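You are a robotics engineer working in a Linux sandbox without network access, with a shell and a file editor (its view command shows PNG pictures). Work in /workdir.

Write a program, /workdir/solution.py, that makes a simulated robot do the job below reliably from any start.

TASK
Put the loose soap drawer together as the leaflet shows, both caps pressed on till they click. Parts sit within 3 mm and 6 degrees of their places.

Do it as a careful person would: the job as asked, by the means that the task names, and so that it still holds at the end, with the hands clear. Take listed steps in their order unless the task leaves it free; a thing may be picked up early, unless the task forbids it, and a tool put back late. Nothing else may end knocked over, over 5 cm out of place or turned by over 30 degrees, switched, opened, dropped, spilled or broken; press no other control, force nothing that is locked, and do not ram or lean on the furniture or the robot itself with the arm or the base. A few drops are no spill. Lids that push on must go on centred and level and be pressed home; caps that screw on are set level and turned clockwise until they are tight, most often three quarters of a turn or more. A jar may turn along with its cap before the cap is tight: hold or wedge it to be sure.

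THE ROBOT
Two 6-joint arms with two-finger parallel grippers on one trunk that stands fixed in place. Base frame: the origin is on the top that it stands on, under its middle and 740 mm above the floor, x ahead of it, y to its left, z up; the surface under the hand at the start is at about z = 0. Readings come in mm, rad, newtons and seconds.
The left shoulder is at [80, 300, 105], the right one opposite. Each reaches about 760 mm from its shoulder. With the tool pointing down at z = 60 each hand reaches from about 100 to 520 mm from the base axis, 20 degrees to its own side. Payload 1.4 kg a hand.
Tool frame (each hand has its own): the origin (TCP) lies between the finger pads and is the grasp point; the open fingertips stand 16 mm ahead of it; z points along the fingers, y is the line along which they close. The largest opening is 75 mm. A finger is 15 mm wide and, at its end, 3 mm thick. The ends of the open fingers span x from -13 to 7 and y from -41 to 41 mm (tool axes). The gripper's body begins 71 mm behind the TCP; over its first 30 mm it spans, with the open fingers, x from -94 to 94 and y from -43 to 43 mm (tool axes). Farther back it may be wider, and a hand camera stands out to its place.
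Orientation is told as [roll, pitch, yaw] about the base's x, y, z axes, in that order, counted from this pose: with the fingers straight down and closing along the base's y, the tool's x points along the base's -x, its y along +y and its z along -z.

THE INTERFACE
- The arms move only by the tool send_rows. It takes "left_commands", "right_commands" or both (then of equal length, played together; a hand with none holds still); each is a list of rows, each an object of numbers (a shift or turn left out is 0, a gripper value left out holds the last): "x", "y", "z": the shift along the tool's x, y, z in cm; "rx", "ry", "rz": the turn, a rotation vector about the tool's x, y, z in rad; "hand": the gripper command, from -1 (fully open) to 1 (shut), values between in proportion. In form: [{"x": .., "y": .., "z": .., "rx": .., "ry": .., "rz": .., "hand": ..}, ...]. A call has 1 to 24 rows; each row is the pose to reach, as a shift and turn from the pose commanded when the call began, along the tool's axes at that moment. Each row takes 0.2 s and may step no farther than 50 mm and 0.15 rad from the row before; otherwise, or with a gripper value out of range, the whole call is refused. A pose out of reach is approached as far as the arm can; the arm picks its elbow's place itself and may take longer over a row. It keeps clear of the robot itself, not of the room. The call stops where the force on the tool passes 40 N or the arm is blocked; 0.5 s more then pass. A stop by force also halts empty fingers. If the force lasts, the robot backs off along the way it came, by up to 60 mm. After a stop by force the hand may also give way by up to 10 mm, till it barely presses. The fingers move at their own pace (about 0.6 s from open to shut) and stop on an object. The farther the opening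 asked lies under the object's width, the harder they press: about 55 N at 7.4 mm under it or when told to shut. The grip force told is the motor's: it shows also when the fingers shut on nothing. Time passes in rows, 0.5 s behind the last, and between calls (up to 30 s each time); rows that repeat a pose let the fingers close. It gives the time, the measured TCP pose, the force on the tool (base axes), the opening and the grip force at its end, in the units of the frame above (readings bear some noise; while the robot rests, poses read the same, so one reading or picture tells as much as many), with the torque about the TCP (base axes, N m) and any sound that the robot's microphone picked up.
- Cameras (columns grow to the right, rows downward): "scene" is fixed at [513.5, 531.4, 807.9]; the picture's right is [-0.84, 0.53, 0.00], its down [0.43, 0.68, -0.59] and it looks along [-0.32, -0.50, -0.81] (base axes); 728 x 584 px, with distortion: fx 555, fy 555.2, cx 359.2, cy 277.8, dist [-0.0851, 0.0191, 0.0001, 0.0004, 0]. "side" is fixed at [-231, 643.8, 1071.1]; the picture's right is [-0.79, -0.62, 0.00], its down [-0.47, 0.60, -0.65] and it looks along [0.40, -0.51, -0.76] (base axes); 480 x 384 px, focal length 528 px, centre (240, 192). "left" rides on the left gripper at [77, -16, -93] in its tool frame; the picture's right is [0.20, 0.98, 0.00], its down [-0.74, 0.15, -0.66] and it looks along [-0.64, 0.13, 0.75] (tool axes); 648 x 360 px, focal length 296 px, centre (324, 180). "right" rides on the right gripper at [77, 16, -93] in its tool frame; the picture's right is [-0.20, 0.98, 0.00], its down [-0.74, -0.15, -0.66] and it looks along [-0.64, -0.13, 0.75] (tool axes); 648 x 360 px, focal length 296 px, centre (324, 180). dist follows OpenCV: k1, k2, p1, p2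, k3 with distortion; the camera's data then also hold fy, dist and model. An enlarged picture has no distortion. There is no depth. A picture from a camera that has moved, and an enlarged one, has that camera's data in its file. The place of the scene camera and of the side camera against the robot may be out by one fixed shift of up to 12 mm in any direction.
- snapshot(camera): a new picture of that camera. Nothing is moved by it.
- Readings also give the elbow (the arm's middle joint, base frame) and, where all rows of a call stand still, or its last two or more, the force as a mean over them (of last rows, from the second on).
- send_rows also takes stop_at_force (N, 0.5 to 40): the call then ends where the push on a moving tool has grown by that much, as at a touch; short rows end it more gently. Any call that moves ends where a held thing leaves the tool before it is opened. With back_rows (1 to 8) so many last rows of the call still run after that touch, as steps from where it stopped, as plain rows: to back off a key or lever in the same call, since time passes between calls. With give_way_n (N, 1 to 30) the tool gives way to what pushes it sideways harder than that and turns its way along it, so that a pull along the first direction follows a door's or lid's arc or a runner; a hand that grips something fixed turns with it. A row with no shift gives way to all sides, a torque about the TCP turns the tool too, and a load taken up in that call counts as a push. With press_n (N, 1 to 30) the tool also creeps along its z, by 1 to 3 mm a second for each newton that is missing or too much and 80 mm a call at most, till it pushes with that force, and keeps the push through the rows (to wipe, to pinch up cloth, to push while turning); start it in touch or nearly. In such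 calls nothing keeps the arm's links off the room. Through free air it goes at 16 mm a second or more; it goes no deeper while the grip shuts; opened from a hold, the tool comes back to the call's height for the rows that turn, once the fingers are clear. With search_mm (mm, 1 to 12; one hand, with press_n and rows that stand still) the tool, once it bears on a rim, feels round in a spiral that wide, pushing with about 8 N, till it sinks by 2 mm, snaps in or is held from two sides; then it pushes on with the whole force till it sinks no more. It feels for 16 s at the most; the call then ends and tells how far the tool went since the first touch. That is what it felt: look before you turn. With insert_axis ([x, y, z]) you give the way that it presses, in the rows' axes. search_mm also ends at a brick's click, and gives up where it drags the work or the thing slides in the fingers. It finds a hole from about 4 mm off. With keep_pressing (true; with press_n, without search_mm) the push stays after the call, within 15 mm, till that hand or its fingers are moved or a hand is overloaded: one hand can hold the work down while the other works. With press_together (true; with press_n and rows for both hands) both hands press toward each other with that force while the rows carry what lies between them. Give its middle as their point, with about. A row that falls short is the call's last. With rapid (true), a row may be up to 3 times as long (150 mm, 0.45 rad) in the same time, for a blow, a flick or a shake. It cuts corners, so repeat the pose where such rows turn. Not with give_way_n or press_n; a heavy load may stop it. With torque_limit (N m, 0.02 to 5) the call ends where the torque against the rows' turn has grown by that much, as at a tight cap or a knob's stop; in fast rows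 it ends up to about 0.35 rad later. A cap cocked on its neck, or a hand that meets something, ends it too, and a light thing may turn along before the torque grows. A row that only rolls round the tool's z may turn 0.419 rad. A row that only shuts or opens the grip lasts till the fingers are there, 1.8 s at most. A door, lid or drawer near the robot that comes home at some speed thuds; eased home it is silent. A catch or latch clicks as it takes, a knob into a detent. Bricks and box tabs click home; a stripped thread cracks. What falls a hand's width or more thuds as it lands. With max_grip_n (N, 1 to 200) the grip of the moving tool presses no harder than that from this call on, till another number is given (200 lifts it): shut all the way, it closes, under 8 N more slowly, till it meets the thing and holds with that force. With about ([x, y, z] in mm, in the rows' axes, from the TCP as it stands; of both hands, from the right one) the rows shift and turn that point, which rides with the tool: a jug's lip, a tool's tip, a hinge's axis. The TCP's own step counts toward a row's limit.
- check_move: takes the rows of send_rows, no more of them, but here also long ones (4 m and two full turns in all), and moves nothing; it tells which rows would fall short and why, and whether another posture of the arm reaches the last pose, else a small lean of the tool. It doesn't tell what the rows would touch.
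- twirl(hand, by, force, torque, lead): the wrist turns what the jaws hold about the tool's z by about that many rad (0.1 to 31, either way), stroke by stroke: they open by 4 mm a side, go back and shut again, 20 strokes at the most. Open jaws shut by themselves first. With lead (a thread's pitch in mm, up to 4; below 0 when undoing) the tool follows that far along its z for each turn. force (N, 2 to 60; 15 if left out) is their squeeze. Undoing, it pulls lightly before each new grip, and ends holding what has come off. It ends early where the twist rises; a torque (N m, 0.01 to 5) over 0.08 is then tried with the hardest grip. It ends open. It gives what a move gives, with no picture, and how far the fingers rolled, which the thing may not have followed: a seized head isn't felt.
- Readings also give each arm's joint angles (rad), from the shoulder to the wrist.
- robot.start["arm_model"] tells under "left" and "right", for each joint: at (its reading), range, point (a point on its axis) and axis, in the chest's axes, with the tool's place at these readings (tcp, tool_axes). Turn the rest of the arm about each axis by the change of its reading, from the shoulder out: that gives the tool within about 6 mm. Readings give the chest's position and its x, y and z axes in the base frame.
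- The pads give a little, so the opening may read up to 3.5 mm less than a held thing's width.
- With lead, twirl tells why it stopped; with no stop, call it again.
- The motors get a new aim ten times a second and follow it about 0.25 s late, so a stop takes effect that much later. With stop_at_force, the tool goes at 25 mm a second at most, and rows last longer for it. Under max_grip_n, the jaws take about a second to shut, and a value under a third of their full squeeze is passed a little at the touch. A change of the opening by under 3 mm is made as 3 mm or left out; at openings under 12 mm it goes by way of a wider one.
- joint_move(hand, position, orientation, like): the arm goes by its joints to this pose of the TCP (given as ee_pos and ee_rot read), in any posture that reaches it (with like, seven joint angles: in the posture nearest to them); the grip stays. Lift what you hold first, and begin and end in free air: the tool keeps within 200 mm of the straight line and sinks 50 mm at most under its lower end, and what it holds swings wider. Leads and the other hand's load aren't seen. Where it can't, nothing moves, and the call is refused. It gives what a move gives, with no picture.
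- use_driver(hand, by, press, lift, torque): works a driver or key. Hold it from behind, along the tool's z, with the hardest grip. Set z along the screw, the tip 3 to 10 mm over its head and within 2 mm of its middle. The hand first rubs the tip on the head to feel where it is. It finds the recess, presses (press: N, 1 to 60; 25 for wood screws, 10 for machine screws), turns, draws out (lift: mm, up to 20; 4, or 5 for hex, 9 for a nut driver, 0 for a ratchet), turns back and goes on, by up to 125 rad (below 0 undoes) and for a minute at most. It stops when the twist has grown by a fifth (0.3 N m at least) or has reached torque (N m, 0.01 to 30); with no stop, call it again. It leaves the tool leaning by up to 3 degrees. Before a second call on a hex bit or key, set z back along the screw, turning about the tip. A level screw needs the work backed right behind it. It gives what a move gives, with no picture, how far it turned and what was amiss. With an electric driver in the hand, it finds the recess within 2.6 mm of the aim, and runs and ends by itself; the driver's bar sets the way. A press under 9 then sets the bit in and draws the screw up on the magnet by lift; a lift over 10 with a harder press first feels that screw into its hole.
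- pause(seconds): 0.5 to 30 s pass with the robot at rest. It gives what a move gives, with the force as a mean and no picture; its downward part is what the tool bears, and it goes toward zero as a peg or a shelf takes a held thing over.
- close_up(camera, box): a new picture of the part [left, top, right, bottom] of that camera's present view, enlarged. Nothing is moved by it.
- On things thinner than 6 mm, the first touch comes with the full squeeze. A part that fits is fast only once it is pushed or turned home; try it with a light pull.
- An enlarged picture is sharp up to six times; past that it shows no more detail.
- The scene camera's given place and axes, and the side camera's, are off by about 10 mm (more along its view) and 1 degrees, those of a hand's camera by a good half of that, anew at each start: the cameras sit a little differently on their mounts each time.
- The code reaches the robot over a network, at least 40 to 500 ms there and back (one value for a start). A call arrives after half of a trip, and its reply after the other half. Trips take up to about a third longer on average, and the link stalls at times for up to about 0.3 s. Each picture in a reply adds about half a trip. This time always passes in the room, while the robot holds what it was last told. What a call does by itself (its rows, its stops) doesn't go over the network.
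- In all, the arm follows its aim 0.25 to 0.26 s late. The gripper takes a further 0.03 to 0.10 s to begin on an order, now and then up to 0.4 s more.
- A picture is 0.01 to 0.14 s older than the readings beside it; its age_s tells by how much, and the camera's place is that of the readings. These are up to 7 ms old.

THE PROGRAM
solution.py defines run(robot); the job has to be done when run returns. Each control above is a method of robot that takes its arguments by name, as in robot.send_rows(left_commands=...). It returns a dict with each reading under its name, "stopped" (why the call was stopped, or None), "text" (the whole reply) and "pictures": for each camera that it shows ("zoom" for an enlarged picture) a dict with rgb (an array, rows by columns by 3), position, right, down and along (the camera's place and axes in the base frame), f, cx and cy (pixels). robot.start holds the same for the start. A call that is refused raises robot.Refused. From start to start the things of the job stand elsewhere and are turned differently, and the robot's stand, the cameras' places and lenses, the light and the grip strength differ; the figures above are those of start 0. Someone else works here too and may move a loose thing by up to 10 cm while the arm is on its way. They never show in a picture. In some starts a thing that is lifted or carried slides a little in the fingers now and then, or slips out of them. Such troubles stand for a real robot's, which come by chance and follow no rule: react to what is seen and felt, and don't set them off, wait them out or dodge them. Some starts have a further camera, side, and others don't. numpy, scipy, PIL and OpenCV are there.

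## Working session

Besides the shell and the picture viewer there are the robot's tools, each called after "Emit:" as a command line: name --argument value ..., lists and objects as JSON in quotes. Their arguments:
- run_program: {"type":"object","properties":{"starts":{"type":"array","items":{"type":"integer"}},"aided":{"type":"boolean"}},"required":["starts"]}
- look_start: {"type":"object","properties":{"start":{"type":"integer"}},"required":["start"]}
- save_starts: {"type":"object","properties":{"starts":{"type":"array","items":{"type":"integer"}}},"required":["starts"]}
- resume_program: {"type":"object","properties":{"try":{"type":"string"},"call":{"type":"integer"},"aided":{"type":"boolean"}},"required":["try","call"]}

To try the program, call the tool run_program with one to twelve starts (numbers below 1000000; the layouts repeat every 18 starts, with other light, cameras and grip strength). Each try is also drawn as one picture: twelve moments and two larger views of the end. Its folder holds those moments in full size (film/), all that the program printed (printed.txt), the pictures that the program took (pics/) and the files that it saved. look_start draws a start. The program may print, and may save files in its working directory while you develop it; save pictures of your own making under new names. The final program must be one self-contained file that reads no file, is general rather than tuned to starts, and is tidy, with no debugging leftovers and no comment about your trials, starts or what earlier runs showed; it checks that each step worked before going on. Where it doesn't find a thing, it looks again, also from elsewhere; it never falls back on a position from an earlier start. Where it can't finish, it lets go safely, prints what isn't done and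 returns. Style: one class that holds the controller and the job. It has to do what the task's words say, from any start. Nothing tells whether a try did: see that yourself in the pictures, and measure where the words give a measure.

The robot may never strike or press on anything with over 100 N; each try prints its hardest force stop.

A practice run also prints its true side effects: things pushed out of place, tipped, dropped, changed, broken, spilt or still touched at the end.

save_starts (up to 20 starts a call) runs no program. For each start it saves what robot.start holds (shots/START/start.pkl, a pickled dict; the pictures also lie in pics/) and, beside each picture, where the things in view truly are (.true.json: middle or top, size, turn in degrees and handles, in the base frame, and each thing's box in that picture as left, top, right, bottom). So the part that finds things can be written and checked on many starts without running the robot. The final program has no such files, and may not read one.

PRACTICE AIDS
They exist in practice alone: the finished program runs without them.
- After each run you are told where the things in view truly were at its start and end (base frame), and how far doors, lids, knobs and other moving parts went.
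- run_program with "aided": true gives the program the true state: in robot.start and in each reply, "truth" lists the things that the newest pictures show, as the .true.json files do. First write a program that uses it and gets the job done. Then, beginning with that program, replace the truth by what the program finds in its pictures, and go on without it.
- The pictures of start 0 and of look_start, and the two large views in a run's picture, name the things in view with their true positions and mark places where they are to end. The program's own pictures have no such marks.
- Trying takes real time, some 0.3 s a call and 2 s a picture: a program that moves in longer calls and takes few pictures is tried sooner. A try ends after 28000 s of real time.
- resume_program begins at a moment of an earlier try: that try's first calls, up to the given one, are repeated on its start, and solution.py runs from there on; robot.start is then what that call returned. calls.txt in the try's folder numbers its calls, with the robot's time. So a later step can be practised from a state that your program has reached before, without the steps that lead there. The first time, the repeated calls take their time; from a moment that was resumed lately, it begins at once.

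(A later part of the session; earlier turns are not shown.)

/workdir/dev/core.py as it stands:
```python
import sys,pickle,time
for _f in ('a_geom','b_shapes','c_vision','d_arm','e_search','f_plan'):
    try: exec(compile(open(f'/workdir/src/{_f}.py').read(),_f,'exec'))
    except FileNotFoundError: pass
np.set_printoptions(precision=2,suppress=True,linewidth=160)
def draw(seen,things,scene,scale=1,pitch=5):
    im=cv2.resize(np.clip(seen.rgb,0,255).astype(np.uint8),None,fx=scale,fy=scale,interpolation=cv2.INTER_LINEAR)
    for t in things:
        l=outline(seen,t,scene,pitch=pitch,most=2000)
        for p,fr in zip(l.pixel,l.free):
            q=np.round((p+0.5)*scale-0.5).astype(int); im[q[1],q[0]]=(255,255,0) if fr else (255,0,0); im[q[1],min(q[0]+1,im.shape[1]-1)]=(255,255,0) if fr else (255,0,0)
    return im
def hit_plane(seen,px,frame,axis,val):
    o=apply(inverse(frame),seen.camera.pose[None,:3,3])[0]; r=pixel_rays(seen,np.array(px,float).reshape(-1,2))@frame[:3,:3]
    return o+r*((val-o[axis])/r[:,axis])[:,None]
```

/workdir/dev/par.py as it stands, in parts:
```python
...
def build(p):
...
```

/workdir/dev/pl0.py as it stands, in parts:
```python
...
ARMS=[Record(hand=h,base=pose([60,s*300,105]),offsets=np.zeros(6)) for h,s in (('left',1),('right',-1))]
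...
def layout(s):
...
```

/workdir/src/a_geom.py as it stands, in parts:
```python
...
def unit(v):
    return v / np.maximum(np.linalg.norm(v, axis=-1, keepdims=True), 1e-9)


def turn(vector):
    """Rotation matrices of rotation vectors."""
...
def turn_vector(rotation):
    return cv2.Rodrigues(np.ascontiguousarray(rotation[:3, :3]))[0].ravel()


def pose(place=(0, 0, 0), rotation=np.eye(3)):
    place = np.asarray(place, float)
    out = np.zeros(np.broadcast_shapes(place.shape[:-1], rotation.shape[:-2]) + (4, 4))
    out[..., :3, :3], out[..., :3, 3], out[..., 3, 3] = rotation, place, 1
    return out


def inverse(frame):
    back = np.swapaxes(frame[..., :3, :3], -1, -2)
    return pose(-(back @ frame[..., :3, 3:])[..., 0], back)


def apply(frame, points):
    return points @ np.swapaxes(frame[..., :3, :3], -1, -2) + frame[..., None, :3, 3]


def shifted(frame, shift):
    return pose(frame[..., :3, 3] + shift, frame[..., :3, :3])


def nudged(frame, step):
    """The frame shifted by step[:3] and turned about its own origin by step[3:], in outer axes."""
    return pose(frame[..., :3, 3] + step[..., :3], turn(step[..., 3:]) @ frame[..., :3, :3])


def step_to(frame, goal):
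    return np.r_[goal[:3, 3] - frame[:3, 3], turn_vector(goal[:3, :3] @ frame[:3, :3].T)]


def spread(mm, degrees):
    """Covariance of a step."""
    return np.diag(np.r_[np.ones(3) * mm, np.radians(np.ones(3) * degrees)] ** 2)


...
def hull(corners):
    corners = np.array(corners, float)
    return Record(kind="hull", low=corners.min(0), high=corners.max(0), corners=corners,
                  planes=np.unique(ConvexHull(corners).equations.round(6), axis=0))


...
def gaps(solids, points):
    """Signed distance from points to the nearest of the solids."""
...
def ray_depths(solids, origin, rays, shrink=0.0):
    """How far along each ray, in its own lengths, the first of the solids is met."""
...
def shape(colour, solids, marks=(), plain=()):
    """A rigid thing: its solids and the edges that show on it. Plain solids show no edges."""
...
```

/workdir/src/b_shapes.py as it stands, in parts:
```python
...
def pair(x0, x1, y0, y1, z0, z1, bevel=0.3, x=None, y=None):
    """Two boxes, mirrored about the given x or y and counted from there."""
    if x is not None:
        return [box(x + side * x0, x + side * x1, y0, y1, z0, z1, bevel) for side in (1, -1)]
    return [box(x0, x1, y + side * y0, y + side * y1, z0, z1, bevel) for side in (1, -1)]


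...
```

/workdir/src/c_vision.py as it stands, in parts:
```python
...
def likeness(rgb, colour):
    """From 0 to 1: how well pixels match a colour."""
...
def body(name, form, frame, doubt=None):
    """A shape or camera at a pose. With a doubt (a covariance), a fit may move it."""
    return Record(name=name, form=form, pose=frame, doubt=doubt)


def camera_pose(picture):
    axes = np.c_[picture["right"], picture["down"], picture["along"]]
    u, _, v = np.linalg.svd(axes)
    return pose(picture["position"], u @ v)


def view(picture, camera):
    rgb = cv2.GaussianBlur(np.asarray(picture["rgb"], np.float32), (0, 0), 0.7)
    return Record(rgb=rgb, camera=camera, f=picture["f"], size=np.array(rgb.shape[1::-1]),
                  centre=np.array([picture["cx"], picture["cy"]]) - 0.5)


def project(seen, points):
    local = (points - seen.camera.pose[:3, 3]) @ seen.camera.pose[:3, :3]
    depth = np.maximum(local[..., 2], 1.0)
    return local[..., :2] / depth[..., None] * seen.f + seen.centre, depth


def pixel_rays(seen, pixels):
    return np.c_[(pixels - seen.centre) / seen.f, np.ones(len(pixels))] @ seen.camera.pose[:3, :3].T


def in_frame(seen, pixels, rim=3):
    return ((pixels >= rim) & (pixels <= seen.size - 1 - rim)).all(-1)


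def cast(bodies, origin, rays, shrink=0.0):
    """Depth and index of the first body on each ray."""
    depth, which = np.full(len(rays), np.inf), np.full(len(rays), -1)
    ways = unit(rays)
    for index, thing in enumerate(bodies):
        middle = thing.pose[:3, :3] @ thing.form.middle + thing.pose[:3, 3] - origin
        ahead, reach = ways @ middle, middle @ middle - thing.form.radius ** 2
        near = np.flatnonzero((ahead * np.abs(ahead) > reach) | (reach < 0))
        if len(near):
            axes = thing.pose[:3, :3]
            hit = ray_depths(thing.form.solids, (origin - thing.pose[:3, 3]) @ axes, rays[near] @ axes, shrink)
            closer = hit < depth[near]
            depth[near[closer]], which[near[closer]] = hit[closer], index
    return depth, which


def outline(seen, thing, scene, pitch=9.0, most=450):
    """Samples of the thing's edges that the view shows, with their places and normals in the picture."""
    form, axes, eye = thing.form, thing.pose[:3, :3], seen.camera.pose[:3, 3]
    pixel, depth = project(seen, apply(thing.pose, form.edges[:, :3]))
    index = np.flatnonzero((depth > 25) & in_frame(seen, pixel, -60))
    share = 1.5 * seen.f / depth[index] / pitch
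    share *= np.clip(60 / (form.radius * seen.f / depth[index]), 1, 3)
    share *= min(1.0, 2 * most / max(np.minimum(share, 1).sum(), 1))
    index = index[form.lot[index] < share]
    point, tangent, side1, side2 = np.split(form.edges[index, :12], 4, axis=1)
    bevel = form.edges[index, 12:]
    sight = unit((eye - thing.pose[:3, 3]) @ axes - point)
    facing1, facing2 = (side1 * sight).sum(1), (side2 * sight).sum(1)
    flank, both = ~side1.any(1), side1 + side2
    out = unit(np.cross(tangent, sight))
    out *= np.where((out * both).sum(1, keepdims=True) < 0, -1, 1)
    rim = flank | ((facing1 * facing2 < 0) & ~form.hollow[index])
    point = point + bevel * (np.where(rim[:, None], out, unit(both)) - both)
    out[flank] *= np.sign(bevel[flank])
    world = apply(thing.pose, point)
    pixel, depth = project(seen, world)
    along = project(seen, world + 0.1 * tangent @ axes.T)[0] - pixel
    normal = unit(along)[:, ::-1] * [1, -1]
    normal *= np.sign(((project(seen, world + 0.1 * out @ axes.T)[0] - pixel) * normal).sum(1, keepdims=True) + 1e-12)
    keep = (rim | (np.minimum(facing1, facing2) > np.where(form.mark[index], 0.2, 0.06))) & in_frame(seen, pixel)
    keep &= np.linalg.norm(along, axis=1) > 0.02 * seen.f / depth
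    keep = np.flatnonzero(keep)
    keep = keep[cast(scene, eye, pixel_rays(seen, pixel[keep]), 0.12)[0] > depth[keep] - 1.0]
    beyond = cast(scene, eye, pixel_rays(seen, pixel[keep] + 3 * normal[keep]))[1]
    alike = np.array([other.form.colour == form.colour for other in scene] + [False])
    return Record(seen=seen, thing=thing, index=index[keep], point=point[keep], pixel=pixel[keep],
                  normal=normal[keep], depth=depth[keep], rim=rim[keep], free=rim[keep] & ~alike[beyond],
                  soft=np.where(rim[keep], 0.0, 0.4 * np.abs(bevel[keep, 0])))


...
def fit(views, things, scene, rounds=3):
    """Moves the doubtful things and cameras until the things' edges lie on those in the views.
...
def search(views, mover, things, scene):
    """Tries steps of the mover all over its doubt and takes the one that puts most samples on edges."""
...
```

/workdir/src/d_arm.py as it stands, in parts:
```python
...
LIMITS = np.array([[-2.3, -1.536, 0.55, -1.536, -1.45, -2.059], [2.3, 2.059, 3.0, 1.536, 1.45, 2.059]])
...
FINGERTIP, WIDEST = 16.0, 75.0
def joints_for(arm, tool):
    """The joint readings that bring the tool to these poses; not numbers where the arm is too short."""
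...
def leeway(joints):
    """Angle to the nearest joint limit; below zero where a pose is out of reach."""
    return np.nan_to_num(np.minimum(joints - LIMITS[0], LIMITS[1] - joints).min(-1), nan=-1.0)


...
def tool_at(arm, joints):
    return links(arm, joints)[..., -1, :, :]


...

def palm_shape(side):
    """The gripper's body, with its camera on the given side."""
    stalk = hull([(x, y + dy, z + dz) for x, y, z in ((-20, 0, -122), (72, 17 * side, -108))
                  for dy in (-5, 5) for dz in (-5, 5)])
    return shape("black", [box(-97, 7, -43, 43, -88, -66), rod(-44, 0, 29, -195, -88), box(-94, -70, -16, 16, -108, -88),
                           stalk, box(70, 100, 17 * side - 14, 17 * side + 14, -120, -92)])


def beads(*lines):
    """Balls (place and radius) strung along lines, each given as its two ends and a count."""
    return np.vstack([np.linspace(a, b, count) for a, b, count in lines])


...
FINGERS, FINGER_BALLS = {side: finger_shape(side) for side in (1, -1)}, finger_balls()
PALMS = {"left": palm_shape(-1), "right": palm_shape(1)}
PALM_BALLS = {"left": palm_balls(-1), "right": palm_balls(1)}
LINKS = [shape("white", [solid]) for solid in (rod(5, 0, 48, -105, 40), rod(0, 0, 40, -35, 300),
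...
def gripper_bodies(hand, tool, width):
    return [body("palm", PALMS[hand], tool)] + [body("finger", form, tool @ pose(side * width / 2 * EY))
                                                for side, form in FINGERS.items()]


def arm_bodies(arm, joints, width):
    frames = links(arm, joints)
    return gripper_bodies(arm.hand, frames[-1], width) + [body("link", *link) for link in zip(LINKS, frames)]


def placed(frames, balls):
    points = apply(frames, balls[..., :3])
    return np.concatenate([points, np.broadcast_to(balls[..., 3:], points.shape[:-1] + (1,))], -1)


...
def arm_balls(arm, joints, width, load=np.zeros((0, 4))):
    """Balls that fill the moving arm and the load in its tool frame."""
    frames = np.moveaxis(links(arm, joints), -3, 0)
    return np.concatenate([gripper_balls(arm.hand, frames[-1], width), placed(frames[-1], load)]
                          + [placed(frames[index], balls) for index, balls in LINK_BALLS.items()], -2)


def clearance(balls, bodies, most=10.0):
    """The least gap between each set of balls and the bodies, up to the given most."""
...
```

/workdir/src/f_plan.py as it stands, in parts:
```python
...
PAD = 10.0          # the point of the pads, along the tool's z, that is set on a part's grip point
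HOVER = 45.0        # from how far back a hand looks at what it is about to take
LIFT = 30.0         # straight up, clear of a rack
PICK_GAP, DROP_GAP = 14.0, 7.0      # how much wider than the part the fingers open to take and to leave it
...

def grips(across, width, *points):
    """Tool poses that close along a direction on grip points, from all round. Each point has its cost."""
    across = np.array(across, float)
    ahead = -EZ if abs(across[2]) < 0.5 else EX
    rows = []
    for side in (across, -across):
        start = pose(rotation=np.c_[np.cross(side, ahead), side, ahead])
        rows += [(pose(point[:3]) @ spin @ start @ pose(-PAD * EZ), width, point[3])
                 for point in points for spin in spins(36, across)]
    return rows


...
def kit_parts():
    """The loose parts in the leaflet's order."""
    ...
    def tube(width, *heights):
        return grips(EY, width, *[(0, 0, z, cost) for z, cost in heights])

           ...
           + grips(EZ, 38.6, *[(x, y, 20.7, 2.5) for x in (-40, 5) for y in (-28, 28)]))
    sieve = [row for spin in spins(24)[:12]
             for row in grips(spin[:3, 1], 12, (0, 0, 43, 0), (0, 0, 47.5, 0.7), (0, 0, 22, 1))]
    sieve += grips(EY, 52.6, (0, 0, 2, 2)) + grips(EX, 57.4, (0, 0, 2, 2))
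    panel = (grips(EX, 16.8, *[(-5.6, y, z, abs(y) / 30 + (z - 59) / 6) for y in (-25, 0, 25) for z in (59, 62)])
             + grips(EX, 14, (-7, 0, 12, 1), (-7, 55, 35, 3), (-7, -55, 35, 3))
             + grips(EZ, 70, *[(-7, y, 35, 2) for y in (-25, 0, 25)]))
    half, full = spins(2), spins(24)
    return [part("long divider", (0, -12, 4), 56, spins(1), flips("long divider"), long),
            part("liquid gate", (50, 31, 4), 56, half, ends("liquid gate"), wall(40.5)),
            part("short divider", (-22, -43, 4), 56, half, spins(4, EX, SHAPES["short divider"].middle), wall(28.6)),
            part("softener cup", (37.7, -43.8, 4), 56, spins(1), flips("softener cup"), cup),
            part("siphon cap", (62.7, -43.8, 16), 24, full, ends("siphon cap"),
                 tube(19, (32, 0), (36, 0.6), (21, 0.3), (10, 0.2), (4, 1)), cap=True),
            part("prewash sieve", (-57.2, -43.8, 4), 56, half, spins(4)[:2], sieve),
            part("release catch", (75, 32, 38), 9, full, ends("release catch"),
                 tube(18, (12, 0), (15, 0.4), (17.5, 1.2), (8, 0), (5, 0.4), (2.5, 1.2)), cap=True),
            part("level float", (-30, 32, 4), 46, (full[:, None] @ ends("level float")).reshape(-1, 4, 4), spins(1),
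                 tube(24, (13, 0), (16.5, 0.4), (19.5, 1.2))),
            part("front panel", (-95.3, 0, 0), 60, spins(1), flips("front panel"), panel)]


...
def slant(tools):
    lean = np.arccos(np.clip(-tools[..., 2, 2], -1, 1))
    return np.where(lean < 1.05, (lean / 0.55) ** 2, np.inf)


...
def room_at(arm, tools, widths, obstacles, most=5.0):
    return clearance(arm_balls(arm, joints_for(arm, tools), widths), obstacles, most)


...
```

```bash
cd /workdir/dev; python - <<'EOF'
s=open('/workdir/src/f_plan.py').read()
s=s.replace("LIFT = 30.0 ","LIFT = 18.0 ")
s=s.replace('''def grips(across, width, *points):''','''def grips(across, width, *points, pad=PAD):''').replace("start @ pose(-PAD * EZ), width","start @ pose(-pad * EZ), width")
s=s.replace('''        return grips(EY, width, *[(0, 0, z, cost) for z, cost in heights])''','''        return (grips(EY, width, *[(0, 0, z, cost) for z, cost in heights])
                + grips(EY, width, *[(0, 0, z, cost + 1.2) for z, cost in heights], pad=13.5))''')
open('/workdir/src/f_plan.py','w').write(s)
EOF
cat > t.py <<'EOF'
from pl0 import *
P={p.name:p for p in PARTS}
def why(s,name,ai,top=4):
    B=layout(s); item=P[name]; arm=ARMS[ai]
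    for p in PARTS:
        if p.name==name: break
        B[p.name].pose=B['drawer'].pose@p.seat
    tools=(B[name].pose@item.symmetry@item.grips[:,None]).reshape(-1,4,4); w=np.repeat(item.widths,len(item.symmetry))
    st=np.array([tools,tools@pose(-HOVER*EZ),shifted(tools,LIFT*EZ)]); lw=leeway(joints_for(arm,st)); ok=np.flatnonzero((lw.min(0)>.04)&np.isfinite(slant(tools)))
    print(s,name,B[name].pose[:3,3],B[name].pose[:3,2],'ik ok',(lw>.04).sum(1),len(ok))
    R={n:room_at(arm,tools[ok],np.minimum(w[ok]+14,75),[b]) for n,b in B.items() if n!=name}; m=np.min(list(R.values()),0)
    for i in np.argsort(-m)[:top]: print('   lean',np.degrees(np.arccos(-tools[ok[i],2,2])).round(),w[ok[i]],{n:round(float(r[i]),1) for n,r in R.items() if r[i]<4})
for a in [(5,'front panel',1),(14,'front panel',1),(6,'release catch',1),(7,'release catch',1),(10,'release catch',1),(12,'release catch',1),(8,'siphon cap',0),(13,'siphon cap',1),(15,'long divider',0),(7,'long divider',0)]: why(*a,top=2)
EOF
python t.py
```

```text
0.492464542388916 [('long divider', 571, 81), ('liquid gate', 389, 21), ('short divider', 418, 19), ('softener cup', 425, 121), ('siphon cap', 360, 16), ('prewash sieve', 806, 58), ('release catch', 432, 16), ('level float', 214, 16), ('front panel', 372, 159)]
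5 front panel [ 511.45 -190.39   12.  ] [0. 0. 1.] ik ok [56  5 18] 2
   lean 0.0 14.0 {'clips': -0.4}
   lean 0.0 14.0 {'clips': -0.4}
14 front panel [ 511.5  -233.88   12.  ] [0. 0. 1.] ik ok [76  5 43] 2
   lean 0.0 14.0 {'clips': -1.5}
   lean 0.0 14.0 {'clips': -1.5}
6 release catch [ 375.78 -325.92    9.  ] [-0.98 -0.21  0.  ] ik ok [976 858 970] 561
   lean 18.0 18 {'board': 0.6, 'table': 0.6}
   lean 18.0 18 {'board': 0.4, 'table': 0.6}
7 release catch [ 415.09 -355.49    9.  ] [-0.31 -0.95  0.  ] ik ok [1759 1287 1747] 920
   lean 18.0 18 {'board': -2.1, 'table': 0.9}
   lean 18.0 18 {'board': -2.1, 'table': 0.9}
10 release catch [ 499.17 -285.      9.  ] [-0.02  1.    0.  ] ik ok [1680 1394 1677] 880
   lean 10.0 18 {'board': 0.6, 'front panel': 0.7}
   lean 10.0 18 {'board': 0.6, 'front panel': 0.7}
12 release catch [ 361.9  -248.39    9.  ] [-0.99  0.14  0.  ] ik ok [969 901 972] 576
   lean 15.0 18 {'board': -1.3, 'table': 1.7}
   lean 15.0 18 {'board': -1.3, 'table': 1.7}
8 siphon cap [397.53 142.87  22.  ] [ 0.93 -0.37  0.  ] ik ok [842 740 866] 385
   lean 15.0 19 {'board': 2.6, 'clips': 3.9}
   lean 15.0 19 {'board': 2.6}
13 siphon cap [396.82 -83.63  21.  ] [ 0.48 -0.87  0.  ] ik ok [1361 1147 1372] 746
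   lean 18.0 19 {'board': 0.5, 'front panel': 3.6}
   lean 15.0 19 {'drawer': 0.2, 'board': 1.6, 'short divider': 2.1, 'front panel': 1.8}
15 long divider [416.18 160.39  16.22] [0.32 0.93 0.17] ik ok [74 67 75] 46
   lean 14.0 55 {'drawer': -1.3, 'board': -1.5}
   lean 22.0 55 {'drawer': -2.1, 'board': -2.3}
7 long divider [373.88 100.48  32.5 ] [-0.21 -0.93 -0.31] ik ok [84 75 78] 45
   lean 21.0 55 {'drawer': -3.8, 'board': -3.4, 'clips': 1.6}
   lean 21.0 55 {'drawer': -3.8, 'board': -3.4}
```

```bash
cd /workdir; python - <<'EOF'
s=open('/workdir/src/d_arm.py').read()
a=s.index("def palm_shape"); b=s.index("def beads")
s=s[:a]+'''def camera_shape(side):
    stalk = hull([(x, y + dy, z + dz) for x, y, z in ((-20, 0, -122), (72, 17 * side, -108))
                  for dy in (-5, 5) for dz in (-5, 5)])
    return shape("black", [stalk, box(70, 100, 17 * side - 14, 17 * side + 14, -120, -92)])


'''+s[b:]
s=s.replace('''PALMS = {"left": palm_shape(-1), "right": palm_shape(1)}
''','''PALM = shape("black", [box(-97, 7, -43, 43, -88, -66), rod(-44, 0, 29, -195, -88), box(-94, -70, -16, 16, -108, -88)])
CAMERAS = {"left": camera_shape(-1), "right": camera_shape(1)}
''')
s=s.replace('''    return [body("palm", PALMS[hand], tool)] + [body("finger", form, tool @ pose(side * width / 2 * EY))
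                                                for side, form in FINGERS.items()]
''','''    """The two fingers, the palm and the camera."""
    fingers = [body("finger", form, tool @ pose(side * width / 2 * EY)) for side, form in FINGERS.items()]
    return fingers + [body("palm", PALM, tool), body("camera", CAMERAS[hand], tool)]
''')
s+='''

# ---------------------------------------------------------------- calibration of an arm by its camera

ARM_DOUBT = np.r_[7.0, 7.0, 3.5, np.radians([0.6, 0.6, 1.6, 0.8, 1.2, 3.5, 1.2, 3.0])]
ARM_PLAY = spread(0.7, 0.2)


def erring(arm, errors):
    """The arm with a shift of its starting place, a lean of its foot and offsets of its joints."""
    guess = Record(base=pose(rotation=turn(np.r_[errors[3:5], 0])), offsets=errors[5:])
    guess.base[:3, 3] = tool_at(arm.nominal, arm.first)[:3, 3] + errors[:3] - tool_at(guess, arm.first)[:3, 3]
    return guess


def steps_to(frames, goals):
    turns = goals[..., :3, :3] @ np.swapaxes(frames[..., :3, :3], -1, -2)
    return np.concatenate([goals[..., :3, 3] - frames[..., :3, 3],
                           (turns[..., [2, 0, 1], [1, 2, 0]] - turns[..., [1, 2, 0], [2, 0, 1]]) / 2], -1)


def camera_rates(arm, joints):
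    """The camera's poses at these readings, and how they change with the arm's errors."""
    tries = arm.errors + np.vstack([np.zeros(len(ARM_DOUBT)), 1e-4 * np.eye(len(ARM_DOUBT))])
    frames = np.array([tool_at(erring(arm, errors), joints) @ arm.mount for errors in tries])
    return frames[0], np.moveaxis(steps_to(frames[0], frames[1:]), 0, -1) / 1e-4


def calibrate(arm):
    """Fits the arm's errors to all the places where its camera has been found."""
    firm = np.diag(ARM_DOUBT ** -2.0)
    arm.doubt = np.linalg.inv(firm)
    if arm.sightings:
        joints, found, left = (np.array(column) for column in zip(*arm.sightings))
        sure = np.linalg.inv(left + ARM_PLAY)
        for slack in (400, 60, 12, 12):
            frames, rates = camera_rates(arm, joints)
            miss = steps_to(frames, found)
            trust = sure / (1 + np.einsum("ni,nij,nj->n", miss, sure, miss) / slack)[:, None, None]
            arm.doubt = np.linalg.inv(firm + np.einsum("nia,nij,njb->ab", rates, trust, rates))
            arm.errors = arm.errors + arm.doubt @ (np.einsum("nia,nij,nj->a", rates, trust, miss) - firm @ arm.errors)
    guess = erring(arm, arm.errors)
    arm.base, arm.offsets = guess.base, guess.offsets


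def expected_camera(arm, joints):
    frame, rate = camera_rates(arm, joints)
    return body(arm.hand, None, frame, rate @ arm.doubt @ rate.T + 2 * ARM_PLAY)
'''
open('/workdir/src/d_arm.py','w').write(s)
s=open('/workdir/src/c_vision.py').read()
s=s.replace('''def view(picture, camera):
    rgb = cv2.GaussianBlur(np.asarray(picture["rgb"], np.float32), (0, 0), 0.7)
    return Record(rgb=rgb, camera=camera, f=picture["f"], size=np.array(rgb.shape[1::-1]),
                  centre=np.array([picture["cx"], picture["cy"]]) - 0.5)
''','''def view(picture, camera, arms=(), riders=()):
    """A picture, with the bodies of the arms as they stood; riders are given in the camera's frame."""
    rgb = cv2.GaussianBlur(np.asarray(picture["rgb"], np.float32), (0, 0), 0.7)
    return Record(rgb=rgb, camera=camera, f=picture["f"], size=np.array(rgb.shape[1::-1]),
                  centre=np.array([picture["cx"], picture["cy"]]) - 0.5, arms=list(arms), riders=list(riders))


def blockers(seen):
    return seen.arms + [body(rider.name, rider.form, seen.camera.pose @ rider.pose) for rider in seen.riders]
''')
s=s.replace('''    keep = np.flatnonzero(keep)
    keep = keep[cast''','''    keep, scene = np.flatnonzero(keep), scene + blockers(seen)
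    keep = keep[cast''')
s=s.replace('''    index = index[form.lot[index] < share]
''','''    index = index[form.lot[index] < share]
    if len(index) < 3:
        return Record(index=index)
''')
s=s.replace('''    keep = keep[cast(scene, eye, pixel_rays(seen, pixel[keep]), 0.12)[0] > depth[keep] - 1.0]
''','''    keep = keep[cast(scene, eye, pixel_rays(seen, pixel[keep]), 0.12)[0] > depth[keep] - 1.0]
''')
# faster cast: cull bodies in one step
a=s.index("def cast"); b=s.index("def outline")
s=s[:a]+'''def cast(bodies, origin, rays, shrink=0.0):
    """Depth and index of the first body on each ray."""
    depth, which = np.full(len(rays), np.inf), np.full(len(rays), -1)
    ways = unit(rays)
    for index, thing in enumerate(bodies):
        axes = thing.pose[:3, :3]
        middle = axes @ thing.form.middle + thing.pose[:3, 3] - origin
        reach = middle @ middle - thing.form.radius ** 2
        near = np.flatnonzero(ways @ middle > (np.sqrt(reach) if reach > 0 else -np.inf))
        if len(near):
            hit = ray_depths(thing.form.solids, (origin - thing.pose[:3, 3]) @ axes, rays[near] @ axes, shrink)
            closer = hit < depth[near]
            depth[near[closer]], which[near[closer]] = hit[closer], index
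    return depth, which


'''+s[b:]
open('/workdir/src/c_vision.py','w').write(s)
EOF
cat > src/e_search.py <<'EOF'
# ---------------------------------------------------------------- finding things by their colour

COARSE = 3
BOARD_TOP = 12.0
WORKPLACE = np.array([[40.0, -520.0, 0.0], [640.0, 520.0, 85.0]])


def skin(form, count=140):
    """Patches of a shape's outer surface: places and outward normals as long as the patches' areas."""
    size = form.high - form.low
    pitch = np.sqrt(2 * (size @ np.roll(size, 1)) / count)
    rows = []
    for axis in range(3):
        across = [other for other in range(3) if other != axis]
        cells = np.maximum((size[across] / pitch).round(), 2).astype(int)
        grid = (np.indices(cells).reshape(2, -1).T + 0.5) / cells
        for side in (1, -1):
            points = np.tile(form.middle + side * size[axis] / 2 * np.eye(3)[axis], (len(grid), 1))
            points[:, across] = form.low[across] + grid * size[across]
            for _ in range(12):
                points[:, axis] -= side * np.maximum(gaps(form.solids, points), 0)
            points = points[gaps(form.solids, points) < 1]
            normal = side * np.eye(3)[axis] * (size[across] / cells).prod()
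            rows.append(np.c_[points, np.tile(normal, (len(points), 1))])
    return np.vstack(rows)


def evidence(seen, colour, known):
    """A coarse map of a view: how far it sees, and how much each spot speaks for a new thing of a colour."""
    width, height = seen.size // COARSE
    rgb = cv2.resize(seen.rgb[:height * COARSE, :width * COARSE], (width, height), interpolation=cv2.INTER_AREA)
    rays = pixel_rays(seen, (np.indices((height, width))[::-1].reshape(2, -1).T + 0.5) * COARSE - 0.5)
    scene = known + blockers(seen)
    depth, which = (layer.reshape(height, width) for layer in cast(scene, seen.camera.pose[:3, 3], rays))
    behind = np.array([thing.form.colour for thing in scene] + ["white"])[which]
    board = behind == "grey"
    if colour == "white":
        level = np.median(rgb[board] if board.sum() > 200 else 0.7 * rgb.reshape(-1, 3), axis=0)
        tint = rgb / level
        bright = tint.mean(-1)
        value = np.clip(3.5 * (bright - 1.1), 0, 1) * np.clip(2.2 - 6 * np.ptp(tint, axis=-1) / (bright + 0.1), 0, 1)
    else:
        value = likeness(rgb, colour)
    mixed = (behind == colour) | (np.array([thing.name for thing in scene] + [""])[which] == "leaflet")
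    mixed = cv2.dilate(mixed.astype(np.uint8), np.ones((3, 3))) > 0
    value = np.where(mixed, np.minimum(value - 0.45, -0.03), value - 0.45)
    return Record(seen=seen, rays=rays, value=value.astype(np.float32), depth=depth.astype(np.float32) + 8)


def read_off(chart, points):
    """The map's values at points, and whether it shows them."""
    pixel, depth = project(chart.seen, points)
    column, row = np.moveaxis(((pixel + 0.5) / COARSE).astype(np.int32), -1, 0)
    height, width = chart.value.shape
    shown = (column > 0) & (column < width) & (row > 0) & (row < height) & (depth > 30)
    at = np.where(shown, row * width + column, 0)
    shown &= depth < chart.depth.ravel()[at]
    return chart.value.ravel()[at] * shown, shown


def cover(charts, patches, frames):
    """For each pose: the area of the patches that the views show, weighted by the evidence, and unweighted."""
    points = apply(frames, patches[:, :3]).astype(np.float32)
    gain, area = np.zeros(len(frames)), np.zeros(len(frames))
    for chart in charts:
        sight = unit(apply(inverse(frames), chart.seen.camera.pose[None, :3, 3])[:, 0] - patches[:, :3].mean(0))
        facing = np.maximum(sight @ patches[:, 3:].T, 0)
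        value, shown = read_off(chart, points)
        gain, area = gain + (facing * value).sum(1), area + (facing * shown).sum(1)
    return gain, area


def evolve(frames, judge, middle, scatter, laps=9, keep=24):
    """The best poses found by varying the best of the given ones, turning them about a point of theirs."""
    frames = frames @ pose(middle)
    scores = judge(frames @ pose(-middle))
    for lap in range(laps):
        best = np.argsort(-scores)[:keep if lap > 2 else 2 * keep]
        steps = CHANCE.normal(size=(len(best), 12, 6)) * scatter * 0.78 ** lap
        steps *= CHANCE.random(steps.shape) < 0.6
        young = nudged(frames[best, None], steps).reshape(-1, 4, 4)
        frames, scores = np.concatenate([frames[best], young]), np.r_[scores[best], judge(young @ pose(-middle))]
    return frames[np.argsort(-scores)[:keep]] @ pose(-middle)


def upright(places, yaws):
    return pose(places, turn(np.multiply.outer(yaws, EZ)))


def locate_board(views):
    """The drawer's pose, by the grey board on the wooden top."""
    charts = [evidence(seen, "grey", []) for seen in views]
    form = SHAPES["board"]
    top = skin(form, 200)
    top = top[top[:, 5] > 0]
    ring = np.array([(x, y, -BOARD_TOP) for x in np.linspace(-170, 150, 6) for y in (-360, 360)]
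                    + [(-175, y, -BOARD_TOP) for y in np.linspace(-330, 330, 12)])
    ring = np.c_[ring, np.tile(top[0, 3:], (len(ring), 1))]
    frames = upright(CHANCE.uniform([220, -220, BOARD_TOP], [500, 220, BOARD_TOP], (1500, 3)), CHANCE.uniform(-0.6, 0.6, 1500))
    return evolve(frames, lambda at: cover(charts, top, at)[0] - cover(charts, ring, at)[0], form.middle,
                  [20, 20, 0, 0, 0, 0.06])[0]


def locate_leaflet(views, known, drawer):
    charts, form = [evidence(seen, "white", known) for seen in views], SHAPES["leaflet"]
    for chart in charts:
        chart.value = np.where(chart.value == np.float32(-0.03), likeness(cv2.resize(
            chart.seen.rgb, chart.value.shape[::-1], interpolation=cv2.INTER_AREA), "white") - 0.55, chart.value)
    frames = drawer @ upright(CHANCE.uniform([215, -250, -BOARD_TOP], [380, 250, -BOARD_TOP], (500, 3)), CHANCE.uniform(-0.3, 0.3, 500))
    patches = skin(form, 300)
    return evolve(frames, lambda at: cover(charts, patches, at)[0], form.middle, [15, 25, 0, 0, 0, 0.05])[0]


def locate(views, form, known):
    """Poses of a loose part that cover most of its colour in the views, the best first."""
    charts = [evidence(seen, form.colour, known) for seen in views]
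    spots = [np.zeros((0, 3))]
    for chart in charts:
        rays, eye = chart.rays[chart.value.ravel() > 0.1], chart.seen.camera.pose[:3, 3]
        rays = CHANCE.permutation(rays[rays[:, 2] < -0.05])[:500, None]
        heights = CHANCE.uniform(*WORKPLACE[:, 2], (len(rays), 12, 1))
        spots.append((eye + rays * (heights - eye[2]) / rays[..., 2:]).reshape(-1, 3))
    spots = np.vstack(spots)
    spots = spots[((spots >= WORKPLACE[0]) & (spots <= WORKPLACE[1])).all(1)]
    votes = sum(read_off(chart, spots)[0] for chart in charts)
    spots, votes = spots[votes > 0.25], votes[votes > 0.25]
    if len(spots) < 3:
        return []
    count = 2500
    places = spots[CHANCE.choice(len(spots), count, p=votes ** 2 / (votes ** 2).sum())]
    faces = turn(np.pi / 2 * np.array([0 * EX, 0 * EX, 0 * EX, EX, -EX, EY, -EY, 2 * EX]))
    lean = turn(CHANCE.normal(size=(count, 3)) * (CHANCE.random((count, 1)) < 0.3) * 0.6)
    frames = upright(places, CHANCE.uniform(-np.pi, np.pi, count)) @ pose(rotation=lean @ CHANCE.choice(faces, count))
    patches = skin(form)
    area = np.linalg.norm(patches[:, 3:], axis=1).sum()

    def judge(at):
        foot = apply(at, patches[:, :3])[..., 2].min(1)
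        return cover(charts, patches, at)[0] - 0.004 * area * (np.maximum(foot - 20, 0) + np.maximum(-foot, 0))

    frames = evolve(frames @ pose(-form.middle), judge, form.middle, np.r_[[3 + form.radius / 8] * 3, [0.25] * 3], 11)
    gain, shown = cover(charts, patches, frames)
    return frames[(gain > 0.08 * shown) & (shown > 0.05 * area)]
EOF
cat >> src/f_plan.py <<'EOF'


# ---------------------------------------------------------------- ways through the air

def route(arm, goal, width, load, obstacles):
    """Joint angles along a free way from where the arm is to the goal, or None."""
    def room(joints):
        return clearance(arm_balls(arm, joints, width, load), obstacles, 30)

    ends = np.array([arm.joints, goal])
    end_room, end_tools = room(ends), tool_at(arm, ends)[:, :3, 3]
    rise = np.array([0, -1.0, 0.3, 0.3, 0, 0])
    lifts = np.array([(a, b) for a in (0, 0.12, 0.25, 0.45) for b in (0, 0.12, 0.25, 0.45)])
    lifts = np.vstack([lifts[np.argsort(lifts.sum(1))], CHANCE.uniform(0.05, 0.7, (120, 2))])
    best, best_cost = None, np.inf
    for index, lift in enumerate(lifts):
        vias = ends + lift[:, None] * rise + (index >= 16) * CHANCE.normal(size=(2, 6)) * lift[:, None] * 0.5
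        corners = np.vstack([ends[0], np.clip(vias, LIMITS[0] + 0.03, LIMITS[1] - 0.03), ends[1]])
        lengths = np.linalg.norm(np.diff(corners, axis=0) * [1, 1, 0.8, 0.5, 0.5, 0.25], axis=1)
        if lengths.sum() >= best_cost or (index >= 16 and best is not None):
            continue
        way = np.vstack([np.linspace(a, b, int(length / 0.03) + 2)[1:]
                         for a, b, length in zip(corners, corners[1:], lengths)])
        apart = np.linalg.norm(tool_at(arm, way)[:, None, :3, 3] - end_tools, axis=2)
        found = room(way)
        if (found > np.minimum((np.minimum(end_room, 8) - 3 + 0.12 * apart).min(1), 14)).all():
            cost = lengths.sum() + 0.04 * np.maximum(np.minimum((end_room + 0.3 * apart).min(1), 30) - found, 0).max()
            if cost < best_cost:
                best, best_cost = way, cost
    return best


def vantages(arm, target, near, far, steep=(0.6, 1.45)):
    """Joint angles at which the arm's camera has a point before it, and the camera's places."""
    count = 3000
    rise, bearing = CHANCE.uniform(*steep, count), CHANCE.uniform(-np.pi, np.pi, count)
    axes = (turn(np.multiply.outer(bearing, EZ)) @ turn(np.multiply.outer(np.pi / 2 + rise, EY))
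            @ turn(np.multiply.outer(CHANCE.uniform(-np.pi, np.pi, count), EZ)))
    eyes = target - axes[:, :, 2] * CHANCE.uniform(near, far, (count, 1))
    joints = joints_for(arm, pose(eyes, axes @ turn(-0.24 * EX)) @ inverse(arm.mount))
    able = (leeway(joints) > 0.1) & (np.abs(joints[:, 0]) < 1.5)
    return joints[able], eyes[able]
EOF
cat > src/g_core.py <<'EOF'
# ---------------------------------------------------------------- the controller and the job

PARKED = np.array([0.0, -0.55, 0.95, 1.0, 0.0, 0.0])
UNSURVEYED = shape("", [box(110, 700, -700, 700, 0, 75), box(450, 700, -700, 700, 0, 320)])
OUTSIDE = shape("", pair(-300, 900, 560, 900, 0, 900, y=0) + [box(-400, -160, -900, 900, 0, 900)])


class Setback(Exception):
    """A step did not work out; the job looks again and tries anew."""


class SoapDrawerJob:
    def __init__(self, robot):
        self.robot, self.reply = robot, robot.start
        self.parts = kit_parts()
        self.arms = [self.new_arm(hand) for hand in ("left", "right")]
        self.fixed = {name: body(name, None, camera_pose(picture), spread(13, 1.6))
                      for name, picture in robot.start["pictures"].items() if name in ("scene", "side")}
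        self.world = {name: body(name, SHAPES[name], pose()) for name in ("table", "mast")}
        self.keep_out = [body("outside", OUTSIDE, pose()), body("unsurveyed", UNSURVEYED, pose())]
        self.seated = set()

    def new_arm(self, hand):
        start = self.robot.start
        points = np.array(start["arm_model"][hand]["point"])
        nominal = Record(base=pose(np.r_[points[0, :2], points[1, 2]] + start["chest position"]), offsets=np.zeros(6))
        joints = joints_for(nominal, self.read_tool(hand))
        arm = Record(hand=hand, nominal=nominal, first=joints, joints=joints, width=start[f"{hand}_width"],
                     mount=inverse(self.read_tool(hand)) @ camera_pose(start["pictures"][hand]),
                     errors=np.zeros(len(ARM_DOUBT)), sightings=[], slip=pose(), camera=None, held=None)
        calibrate(arm)
        return arm

    # ------------------------------------------------------------ state

    def read_tool(self, hand):
        roll, pitch, yaw = self.reply[f"{hand}_ee_rot"]
        return pose(self.reply[f"{hand}_ee_pos"], turn(yaw * EZ) @ turn(pitch * EY) @ turn(roll * EX) @ DOWN)

    def tool(self, arm):
        """The tool's true pose: by the calibrated arm, and by what its camera last saw nearby."""
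        return arm.slip @ tool_at(arm, arm.joints)

    def other(self, arm):
        return self.arms[arm is self.arms[0]]

    def scene(self, but=None):
        return [thing for name, thing in self.world.items() if name != but]

    def bodies(self, arm):
        return gripper_bodies(arm.hand, self.tool(arm), arm.width) + arm_bodies(arm, arm.joints, arm.width)[4:]

    def obstacles(self, arm, but=None):
        carried = arm.held.item.name if arm.held else but
        return [thing for thing in self.scene(carried) if thing.name != but] + self.keep_out + self.bodies(self.other(arm))

    # ------------------------------------------------------------ moving

    def send(self, arm, poses, opening=None, **options):
        """Plays poses, given as the arm reads them, one to a row. Tells whether the call was stopped."""
        base = self.read_tool(arm.hand)
        for first in range(0, len(poses), 24):
            moves = inverse(base) @ np.array(poses[first:first + 24])
            rows = [dict(zip(("x", "y", "z", "rx", "ry", "rz"), np.r_[move[:3, 3] / 10, turn_vector(move)].tolist()))
                    for move in moves]
            if opening is not None:
                rows[0]["hand"] = float(np.clip(1 - 2 * opening / WIDEST, -1, 1))
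            self.reply = self.robot.send_rows(**{f"{arm.hand}_commands": rows}, **options)
            base = base @ moves[-1]
            if self.reply["stopped"]:
                break
        for each in self.arms:
            joints = joints_for(each.nominal, self.read_tool(each.hand))
            if np.abs(joints - each.joints).max() > 0.004 or each is arm:
                each.joints, each.camera = np.where(np.isnan(joints), each.joints, joints), None
            each.width = self.reply[f"{each.hand}_width"]
        self.carry(arm)
        return bool(self.reply["stopped"])

    def carry(self, arm):
        if arm.held:
            self.world[arm.held.item.name].pose = self.tool(arm) @ inverse(arm.held.hold)

    def travel(self, arm, goal, opening=None):
        """Goes through free air to the goal's joint angles."""
        other = self.other(arm)
        width = max(arm.width, opening or 0)
        load = placed(inverse(arm.held.hold), arm.held.item.balls) if arm.held else np.zeros((0, 4))
        way = route(arm, goal, width, load, self.obstacles(arm))
        if way is None and not other.held and np.abs(other.joints - PARKED).max() > 0.1 and goal is not PARKED:
            self.park(other)
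            way = route(arm, goal, width, load, self.obstacles(arm))
        if way is None:
            raise Setback(f"the {arm.hand} arm has no free way")
        way = np.vstack([arm.joints, way])
        steps = steps_to(tool_at(arm.nominal, way[:-1]), tool_at(arm.nominal, way[1:]))
        rows = np.r_[0, np.maximum(np.linalg.norm(steps[:, :3], axis=1) / 38, np.linalg.norm(steps[:, 3:], axis=1) / 0.135).cumsum()]
        speeds = np.r_[0.4, 0.8, np.ones(int(rows[-1])), 0.7, 0.3].cumsum()
        way = np.array([np.interp(speeds * rows[-1] / speeds[-1], rows, angles) for angles in way.T]).T
        arm.slip = pose()
        if self.send(arm, tool_at(arm.nominal, way), opening):
            raise Setback(f"the {arm.hand} arm was stopped on its way: {self.reply['stopped']}")
        if np.linalg.norm(self.tool(arm)[:3, 3] - tool_at(arm, goal)[:3, 3]) > 12:
            raise Setback(f"the {arm.hand} arm fell short")

    def park(self, arm):
        if np.abs(arm.joints - PARKED).max() > 0.1:
            self.travel(arm, PARKED)

    def glide(self, arm, goal, pace=15.0, opening=None, **options):
        """Goes straight to a true tool pose, by so many millimetres a row. Tells whether it was stopped."""
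        joints = joints_for(arm, inverse(arm.slip) @ goal)
        if np.isnan(joints).any():
            raise Setback(f"the {arm.hand} arm cannot reach")
        here = self.read_tool(arm.hand)
        step = step_to(here, tool_at(arm.nominal, joints))
        count = int(max(np.linalg.norm(step[:3]) / pace, np.linalg.norm(step[3:]) / 0.08)) + 1
        return self.send(arm, nudged(here, np.linspace(0, 1, count + 1)[1:, None] * step), opening, **options)

    def set_fingers(self, arm, opening):
        self.send(arm, [self.read_tool(arm.hand)] * 2, opening)

    # ------------------------------------------------------------ looking

    def lens(self, name):
        """A camera's whole view without a picture."""
        arm = next((arm for arm in self.arms if arm.hand == name), None)
        arms = [thing for each in self.arms if each is not arm for thing in self.bodies(each)]
        if arm is None:
            return view(self.robot.start["pictures"][name], self.fixed[name], arms)
        if arm.camera is None:
            arm.camera = expected_camera(arm, arm.joints)
            arm.camera.pose, arm.camera.joints = arm.slip @ arm.camera.pose, arm.joints
        riders = gripper_bodies(name, inverse(arm.mount), arm.width)[:3]
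        return view(self.robot.start["pictures"][name], arm.camera, arms + self.bodies(arm)[4:7], riders)

    def shoot(self, name, point=None, radius=0.0):
        """A new view: the camera's whole picture, or a ball about a point enlarged."""
        whole = self.lens(name)
        middle, half = whole.size / 2, whole.size / 2
        if point is not None:
            middle, depth = project(whole, point)
            half = whole.size * np.clip(radius * whole.f / depth / whole.size[1], 1 / 12, 1 / 2)
            middle = np.clip(middle, half, whole.size - half)
        corners = np.r_[middle - half, middle + half].round().astype(int).tolist()
        picture = self.robot.close_up(camera=name, box=corners)["pictures"]["zoom"]
        return view(picture, whole.camera, whole.arms, whole.riders)

    def shows(self, name, points):
        """The share of the points that a camera has in sight."""
        whole = self.lens(name)
        pixel, depth = project(whole, points)
        hit = cast(self.scene() + blockers(whole), whole.camera.pose[:3, 3], pixel_rays(whole, pixel))[0]
        return np.mean(in_frame(whole, pixel, 8) & (depth > 30) & (hit > depth - 4))

    def landmarks(self):
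        return [thing for name, thing in self.world.items() if name in ("drawer", "board", "clips") or name in self.seated]

    def anchor(self, seen):
        """Finds a view's camera against the drawer and its board. Tells whether that worked."""
        camera, marks = seen.camera, self.landmarks()
        start, doubt = camera.pose, camera.doubt
        if np.trace(doubt[3:, 3:]) > np.radians(0.8) ** 2:
            search([seen], camera, marks, self.scene())
            camera.doubt = doubt / 6 + ARM_PLAY
        fit([seen], marks, self.scene())
        if camera.count < 60 or camera.score < 0.5:
            camera.pose, camera.doubt = start, doubt
            return False
        camera.doubt = 3 * camera.left
        return True

    def learn(self, arm, camera):
        """Takes a camera that was found against the landmarks into the arm's calibration."""
        if camera.count > 150 and camera.score > 0.55:
            arm.sightings.append((camera.joints, camera.pose, camera.left))
            calibrate(arm)

    def look_from(self, arm, target, near, far, judge=None, steep=(0.6, 1.45), apart=45.0):
        """Brings a hand's camera to where it sees a point. The judge adds a cost for each place."""
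        joints, eyes = vantages(arm, target, near, far, steep)
        cost = 0.25 * np.abs(joints - arm.joints).sum(1) + 0.1 / leeway(joints) + (judge(eyes) if judge else 0)
        obstacles, others = self.obstacles(arm), self.bodies(self.other(arm))
        for index in np.argsort(cost)[:250]:
            balls = arm_balls(arm, joints[index], arm.width)
            sight = others + arm_bodies(arm, joints[index], 0)[4:7] + [self.world.get("leaflet", self.world["mast"])]
            if (clearance(balls, others, apart + 1) > apart and clearance(balls, obstacles, 31) > 30
                    and cast(sight, eyes[index], target[None] - eyes[index])[0][0] > 0.9):
                self.travel(arm, joints[index])
                return True
        return False

    def tour(self, spots):
        """Whole views of spots, given for the left hand and mirrored for the right, and the fixed cameras' views."""
        views = []
        for arm, side in zip(self.arms, (1, -1)):
            self.park(self.other(arm))
            for x, y in spots:
                def judge(eyes):
                    return 3 * np.maximum(60 - side * eyes[:, 1], 0) / 100 - eyes[:, 2] / 150
                if self.look_from(arm, np.array([x, side * y, 0.0]), 300, 430, judge):
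                    views.append(self.shoot(arm.hand))
        self.park(self.arms[1])
        return views + [self.shoot(name) for name in self.fixed]

    def find_mount(self, arm, views):
        """Finds how a hand's camera sits, by the open fingers in its pictures."""
        camera, fingers = body(arm.hand, None, arm.mount, spread(6, 0.6)), gripper_bodies(arm.hand, pose(), arm.width)
        own = [Record(**{**vars(seen), "camera": camera, "arms": [], "riders": []}) for seen in views]
        search(own, camera, fingers[:2], fingers[:3])
        camera.doubt = spread(2.5, 0.5)
        fit(own, fingers[:2], fingers[:3], 4)
        if camera.score < 0.35:
            raise Setback(f"the {arm.hand} camera does not see its fingers")
        arm.mount = camera.pose
        for seen in views:
            seen.riders = gripper_bodies(arm.hand, inverse(arm.mount), arm.width)[:3]

    def get_bearings(self, views):
        """Finds the drawer, and against it all the cameras and both arms."""
        own = [[seen for seen in views if seen.camera.name == arm.hand] for arm in self.arms]
        for arm, mine in zip(self.arms, own):
            self.find_mount(arm, mine)
        frame = locate_board(views)
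        self.world.update({name: body(name, SHAPES[name], frame) for name in ("drawer", "board", "clips")})
        for arm, mine in zip(self.arms, own):
            for lap in range(2):
                found = []
                for seen in mine:
                    expected = expected_camera(arm, seen.camera.joints)
                    seen.camera.pose, seen.camera.doubt = expected.pose, expected.doubt + spread(2, 0.6)
                    if self.anchor(seen):
                        found.append((seen.camera.joints, seen.camera.pose, seen.camera.left))
                arm.sightings, arm.camera = found, None
                calibrate(arm)
            if len(arm.sightings) < 2:
                raise Setback(f"the {arm.hand} camera does not find the drawer")
        for seen in [seen for seen in views if seen.camera.name in self.fixed]:
            if not self.anchor(seen):
                views.remove(seen)
                del self.fixed[seen.camera.name]
EOF
cat > dev/build.sh <<'EOF'
#!/bin/bash
# usage: build.sh tail.py  -> solution.py = src/*.py + tail
cd /workdir; python - "$@" <<'PY'
import sys,glob
out=''
for f in sorted(glob.glob('src/*.py')):
    t=open(f).read().strip('\n')
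    out+=('' if not out else '\n\n' if t.startswith('    ') else '\n\n\n')+t
out+='\n'
if len(sys.argv)>1: out+='\n\n'+open(sys.argv[1]).read()
open('solution.py','w').write(out); compile(out,'solution.py','exec')
open('dev/lib.py','w').write(out)
PY
EOF
chmod +x dev/build.sh
cat > dev/tail_survey.py <<'EOF'
import pickle, time
def run(robot):
    job=SoapDrawerJob(robot); t0=time.process_time()
    views=job.tour([(330,40),(400,230),(200,220)])
    print('toured',job.reply['clock'],time.process_time()-t0,len(views))
    for v in views: v.rgb=v.rgb.astype(np.float16)
    pickle.dump((robot.start.get('truth'),views,job.arms,job.fixed,{k:v for k,v in job.reply.items()}),open('data.pkl','wb'))
EOF
dev/build.sh dev/tail_survey.py; cd dev; cat > t.py <<'EOF'
from lib import *
import pickle,time
np.set_printoptions(precision=2,suppress=True,linewidth=160)
class Fake:
    def __init__(s): s.start=pickle.load(open('../shots/0/start.pkl','rb')); s.r=dict(s.start); s.r['stopped']=None
    def send_rows(s,**k):
        h='left' if 'left_commands' in k else 'right'; rows=k[h+'_commands']; T=job.read_tool(h) if not hasattr(s,h) else getattr(s,h); r=rows[-1]
        T=T@pose(np.array([r['x'],r['y'],r['z']])*10,turn([r['rx'],r['ry'],r['rz']])); setattr(s,h,T)
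        from scipy.spatial.transform import Rotation as R
        s.r=dict(s.r); s.r[h+'_ee_pos']=T[:3,3]; s.r[h+'_ee_rot']=R.from_matrix(T[:3,:3]@DOWN).as_euler('xyz'); print(h,len(rows),T[:3,3],T[:3,2]); return s.r
    def close_up(s,camera,box): return {'pictures':{'zoom':s.start['pictures'][camera]}}
job=SoapDrawerJob(Fake()); t0=time.time(); V=job.tour([(330,40),(400,230),(200,220)]); print(time.time()-t0)
for v in V: print(v.camera.name,v.camera.pose[:3,3],v.camera.pose[:3,2])
EOF
python t.py
```

```text
right 18 [ 226.45 -300.    576.53] [ 0.99 -0.    0.17]
left 15 [284.96 119.39 250.8 ] [ 0.16 -0.63 -0.76]
left 7 [311.88 228.46 241.48] [ 0.45 -0.33 -0.83]
left 21 [226.45 300.   576.53] [ 0.99 -0.    0.17]
right 24 [   3.27 -196.94  410.28] [-0.52  0.49 -0.7 ]
right 19 [262.05 -91.37 224.15] [ 0.6   0.08 -0.8 ]
right 8 [ 295.98 -272.14  237.77] [ 0.58 -0.15 -0.8 ]
right 23 [ 226.45 -300.    576.53] [0.99 0.   0.17]
0.2651631832122803
left [265.49 117.4  371.97] [ 0.16  0.04 -0.99]
left [285.7  191.66 355.61] [ 0.2   0.32 -0.93]
right [ 264.74 -129.2   339.98] [-0.05  0.32 -0.95]
right [ 271.86 -320.95  346.83] [ 0.18  0.42 -0.89]
scene [513.5 531.4 807.9] [-0.32 -0.5  -0.81]
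side [-231.   643.8 1071.1] [ 0.4  -0.51 -0.76]
```

```bash
cd /workdir; sed -i 's/^PARKED = .*/PARKED = np.array([0.0, -0.25, 1.4, 1.45, 0.0, 0.0])/; s/pair(-300, 900, 560, 900, 0, 900, y=0)/pair(-300, 900, 505, 900, 0, 900, y=0)/; s/box(-400, -160, -900/box(-400, -190, -900/; s/side \* y, 0.0\]), 300, 430, judge/side * y, 0.0]), 280, 450, judge/' src/g_core.py; sed -i 's/(330,40),(400,230),(200,220)/(420,240),(330,40),(190,-150)/' dev/tail_survey.py dev/t.py; dev/build.sh dev/tail_survey.py; cd dev; python t.py
```

```text
right 8 [ 299.95 -300.    287.01] [ 0.52  0.   -0.86]
left 18 [349.97 242.62 271.29] [ 0.44 -0.31 -0.84]
left 7 [262.66 149.75 302.29] [ 0.3  -0.65 -0.7 ]
left 11 [183.67  11.17 233.52] [-0.23 -0.76 -0.61]
left 15 [299.95 300.   287.01] [ 0.52  0.   -0.86]
right 17 [ 302.71 -215.38  274.24] [ 0.52  0.27 -0.81]
right 7 [ 224.94 -127.06  294.35] [ 0.28  0.62 -0.73]
right 10 [158.14 -38.47 260.84] [-0.22  0.74 -0.63]
right 14 [ 299.95 -300.    287.01] [ 0.52 -0.   -0.86]
0.2221066951751709
left [341.83 212.69 390.04] [ 0.05  0.26 -0.96]
left [248.51 156.89 424.  ] [ 0.11 -0.04 -0.99]
left [155.64  54.19 345.  ] [ 0.24 -0.33 -0.91]
right [ 271.98 -173.13  384.37] [ 0.24 -0.37 -0.9 ]
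right [ 184.87 -124.38  409.43] [ 0.33 -0.05 -0.94]
right [118.34 -87.85 364.93] [ 0.35  0.39 -0.86]
scene [513.5 531.4 807.9] [-0.32 -0.5  -0.81]
side [-231.   643.8 1071.1] [ 0.4  -0.51 -0.76]
```

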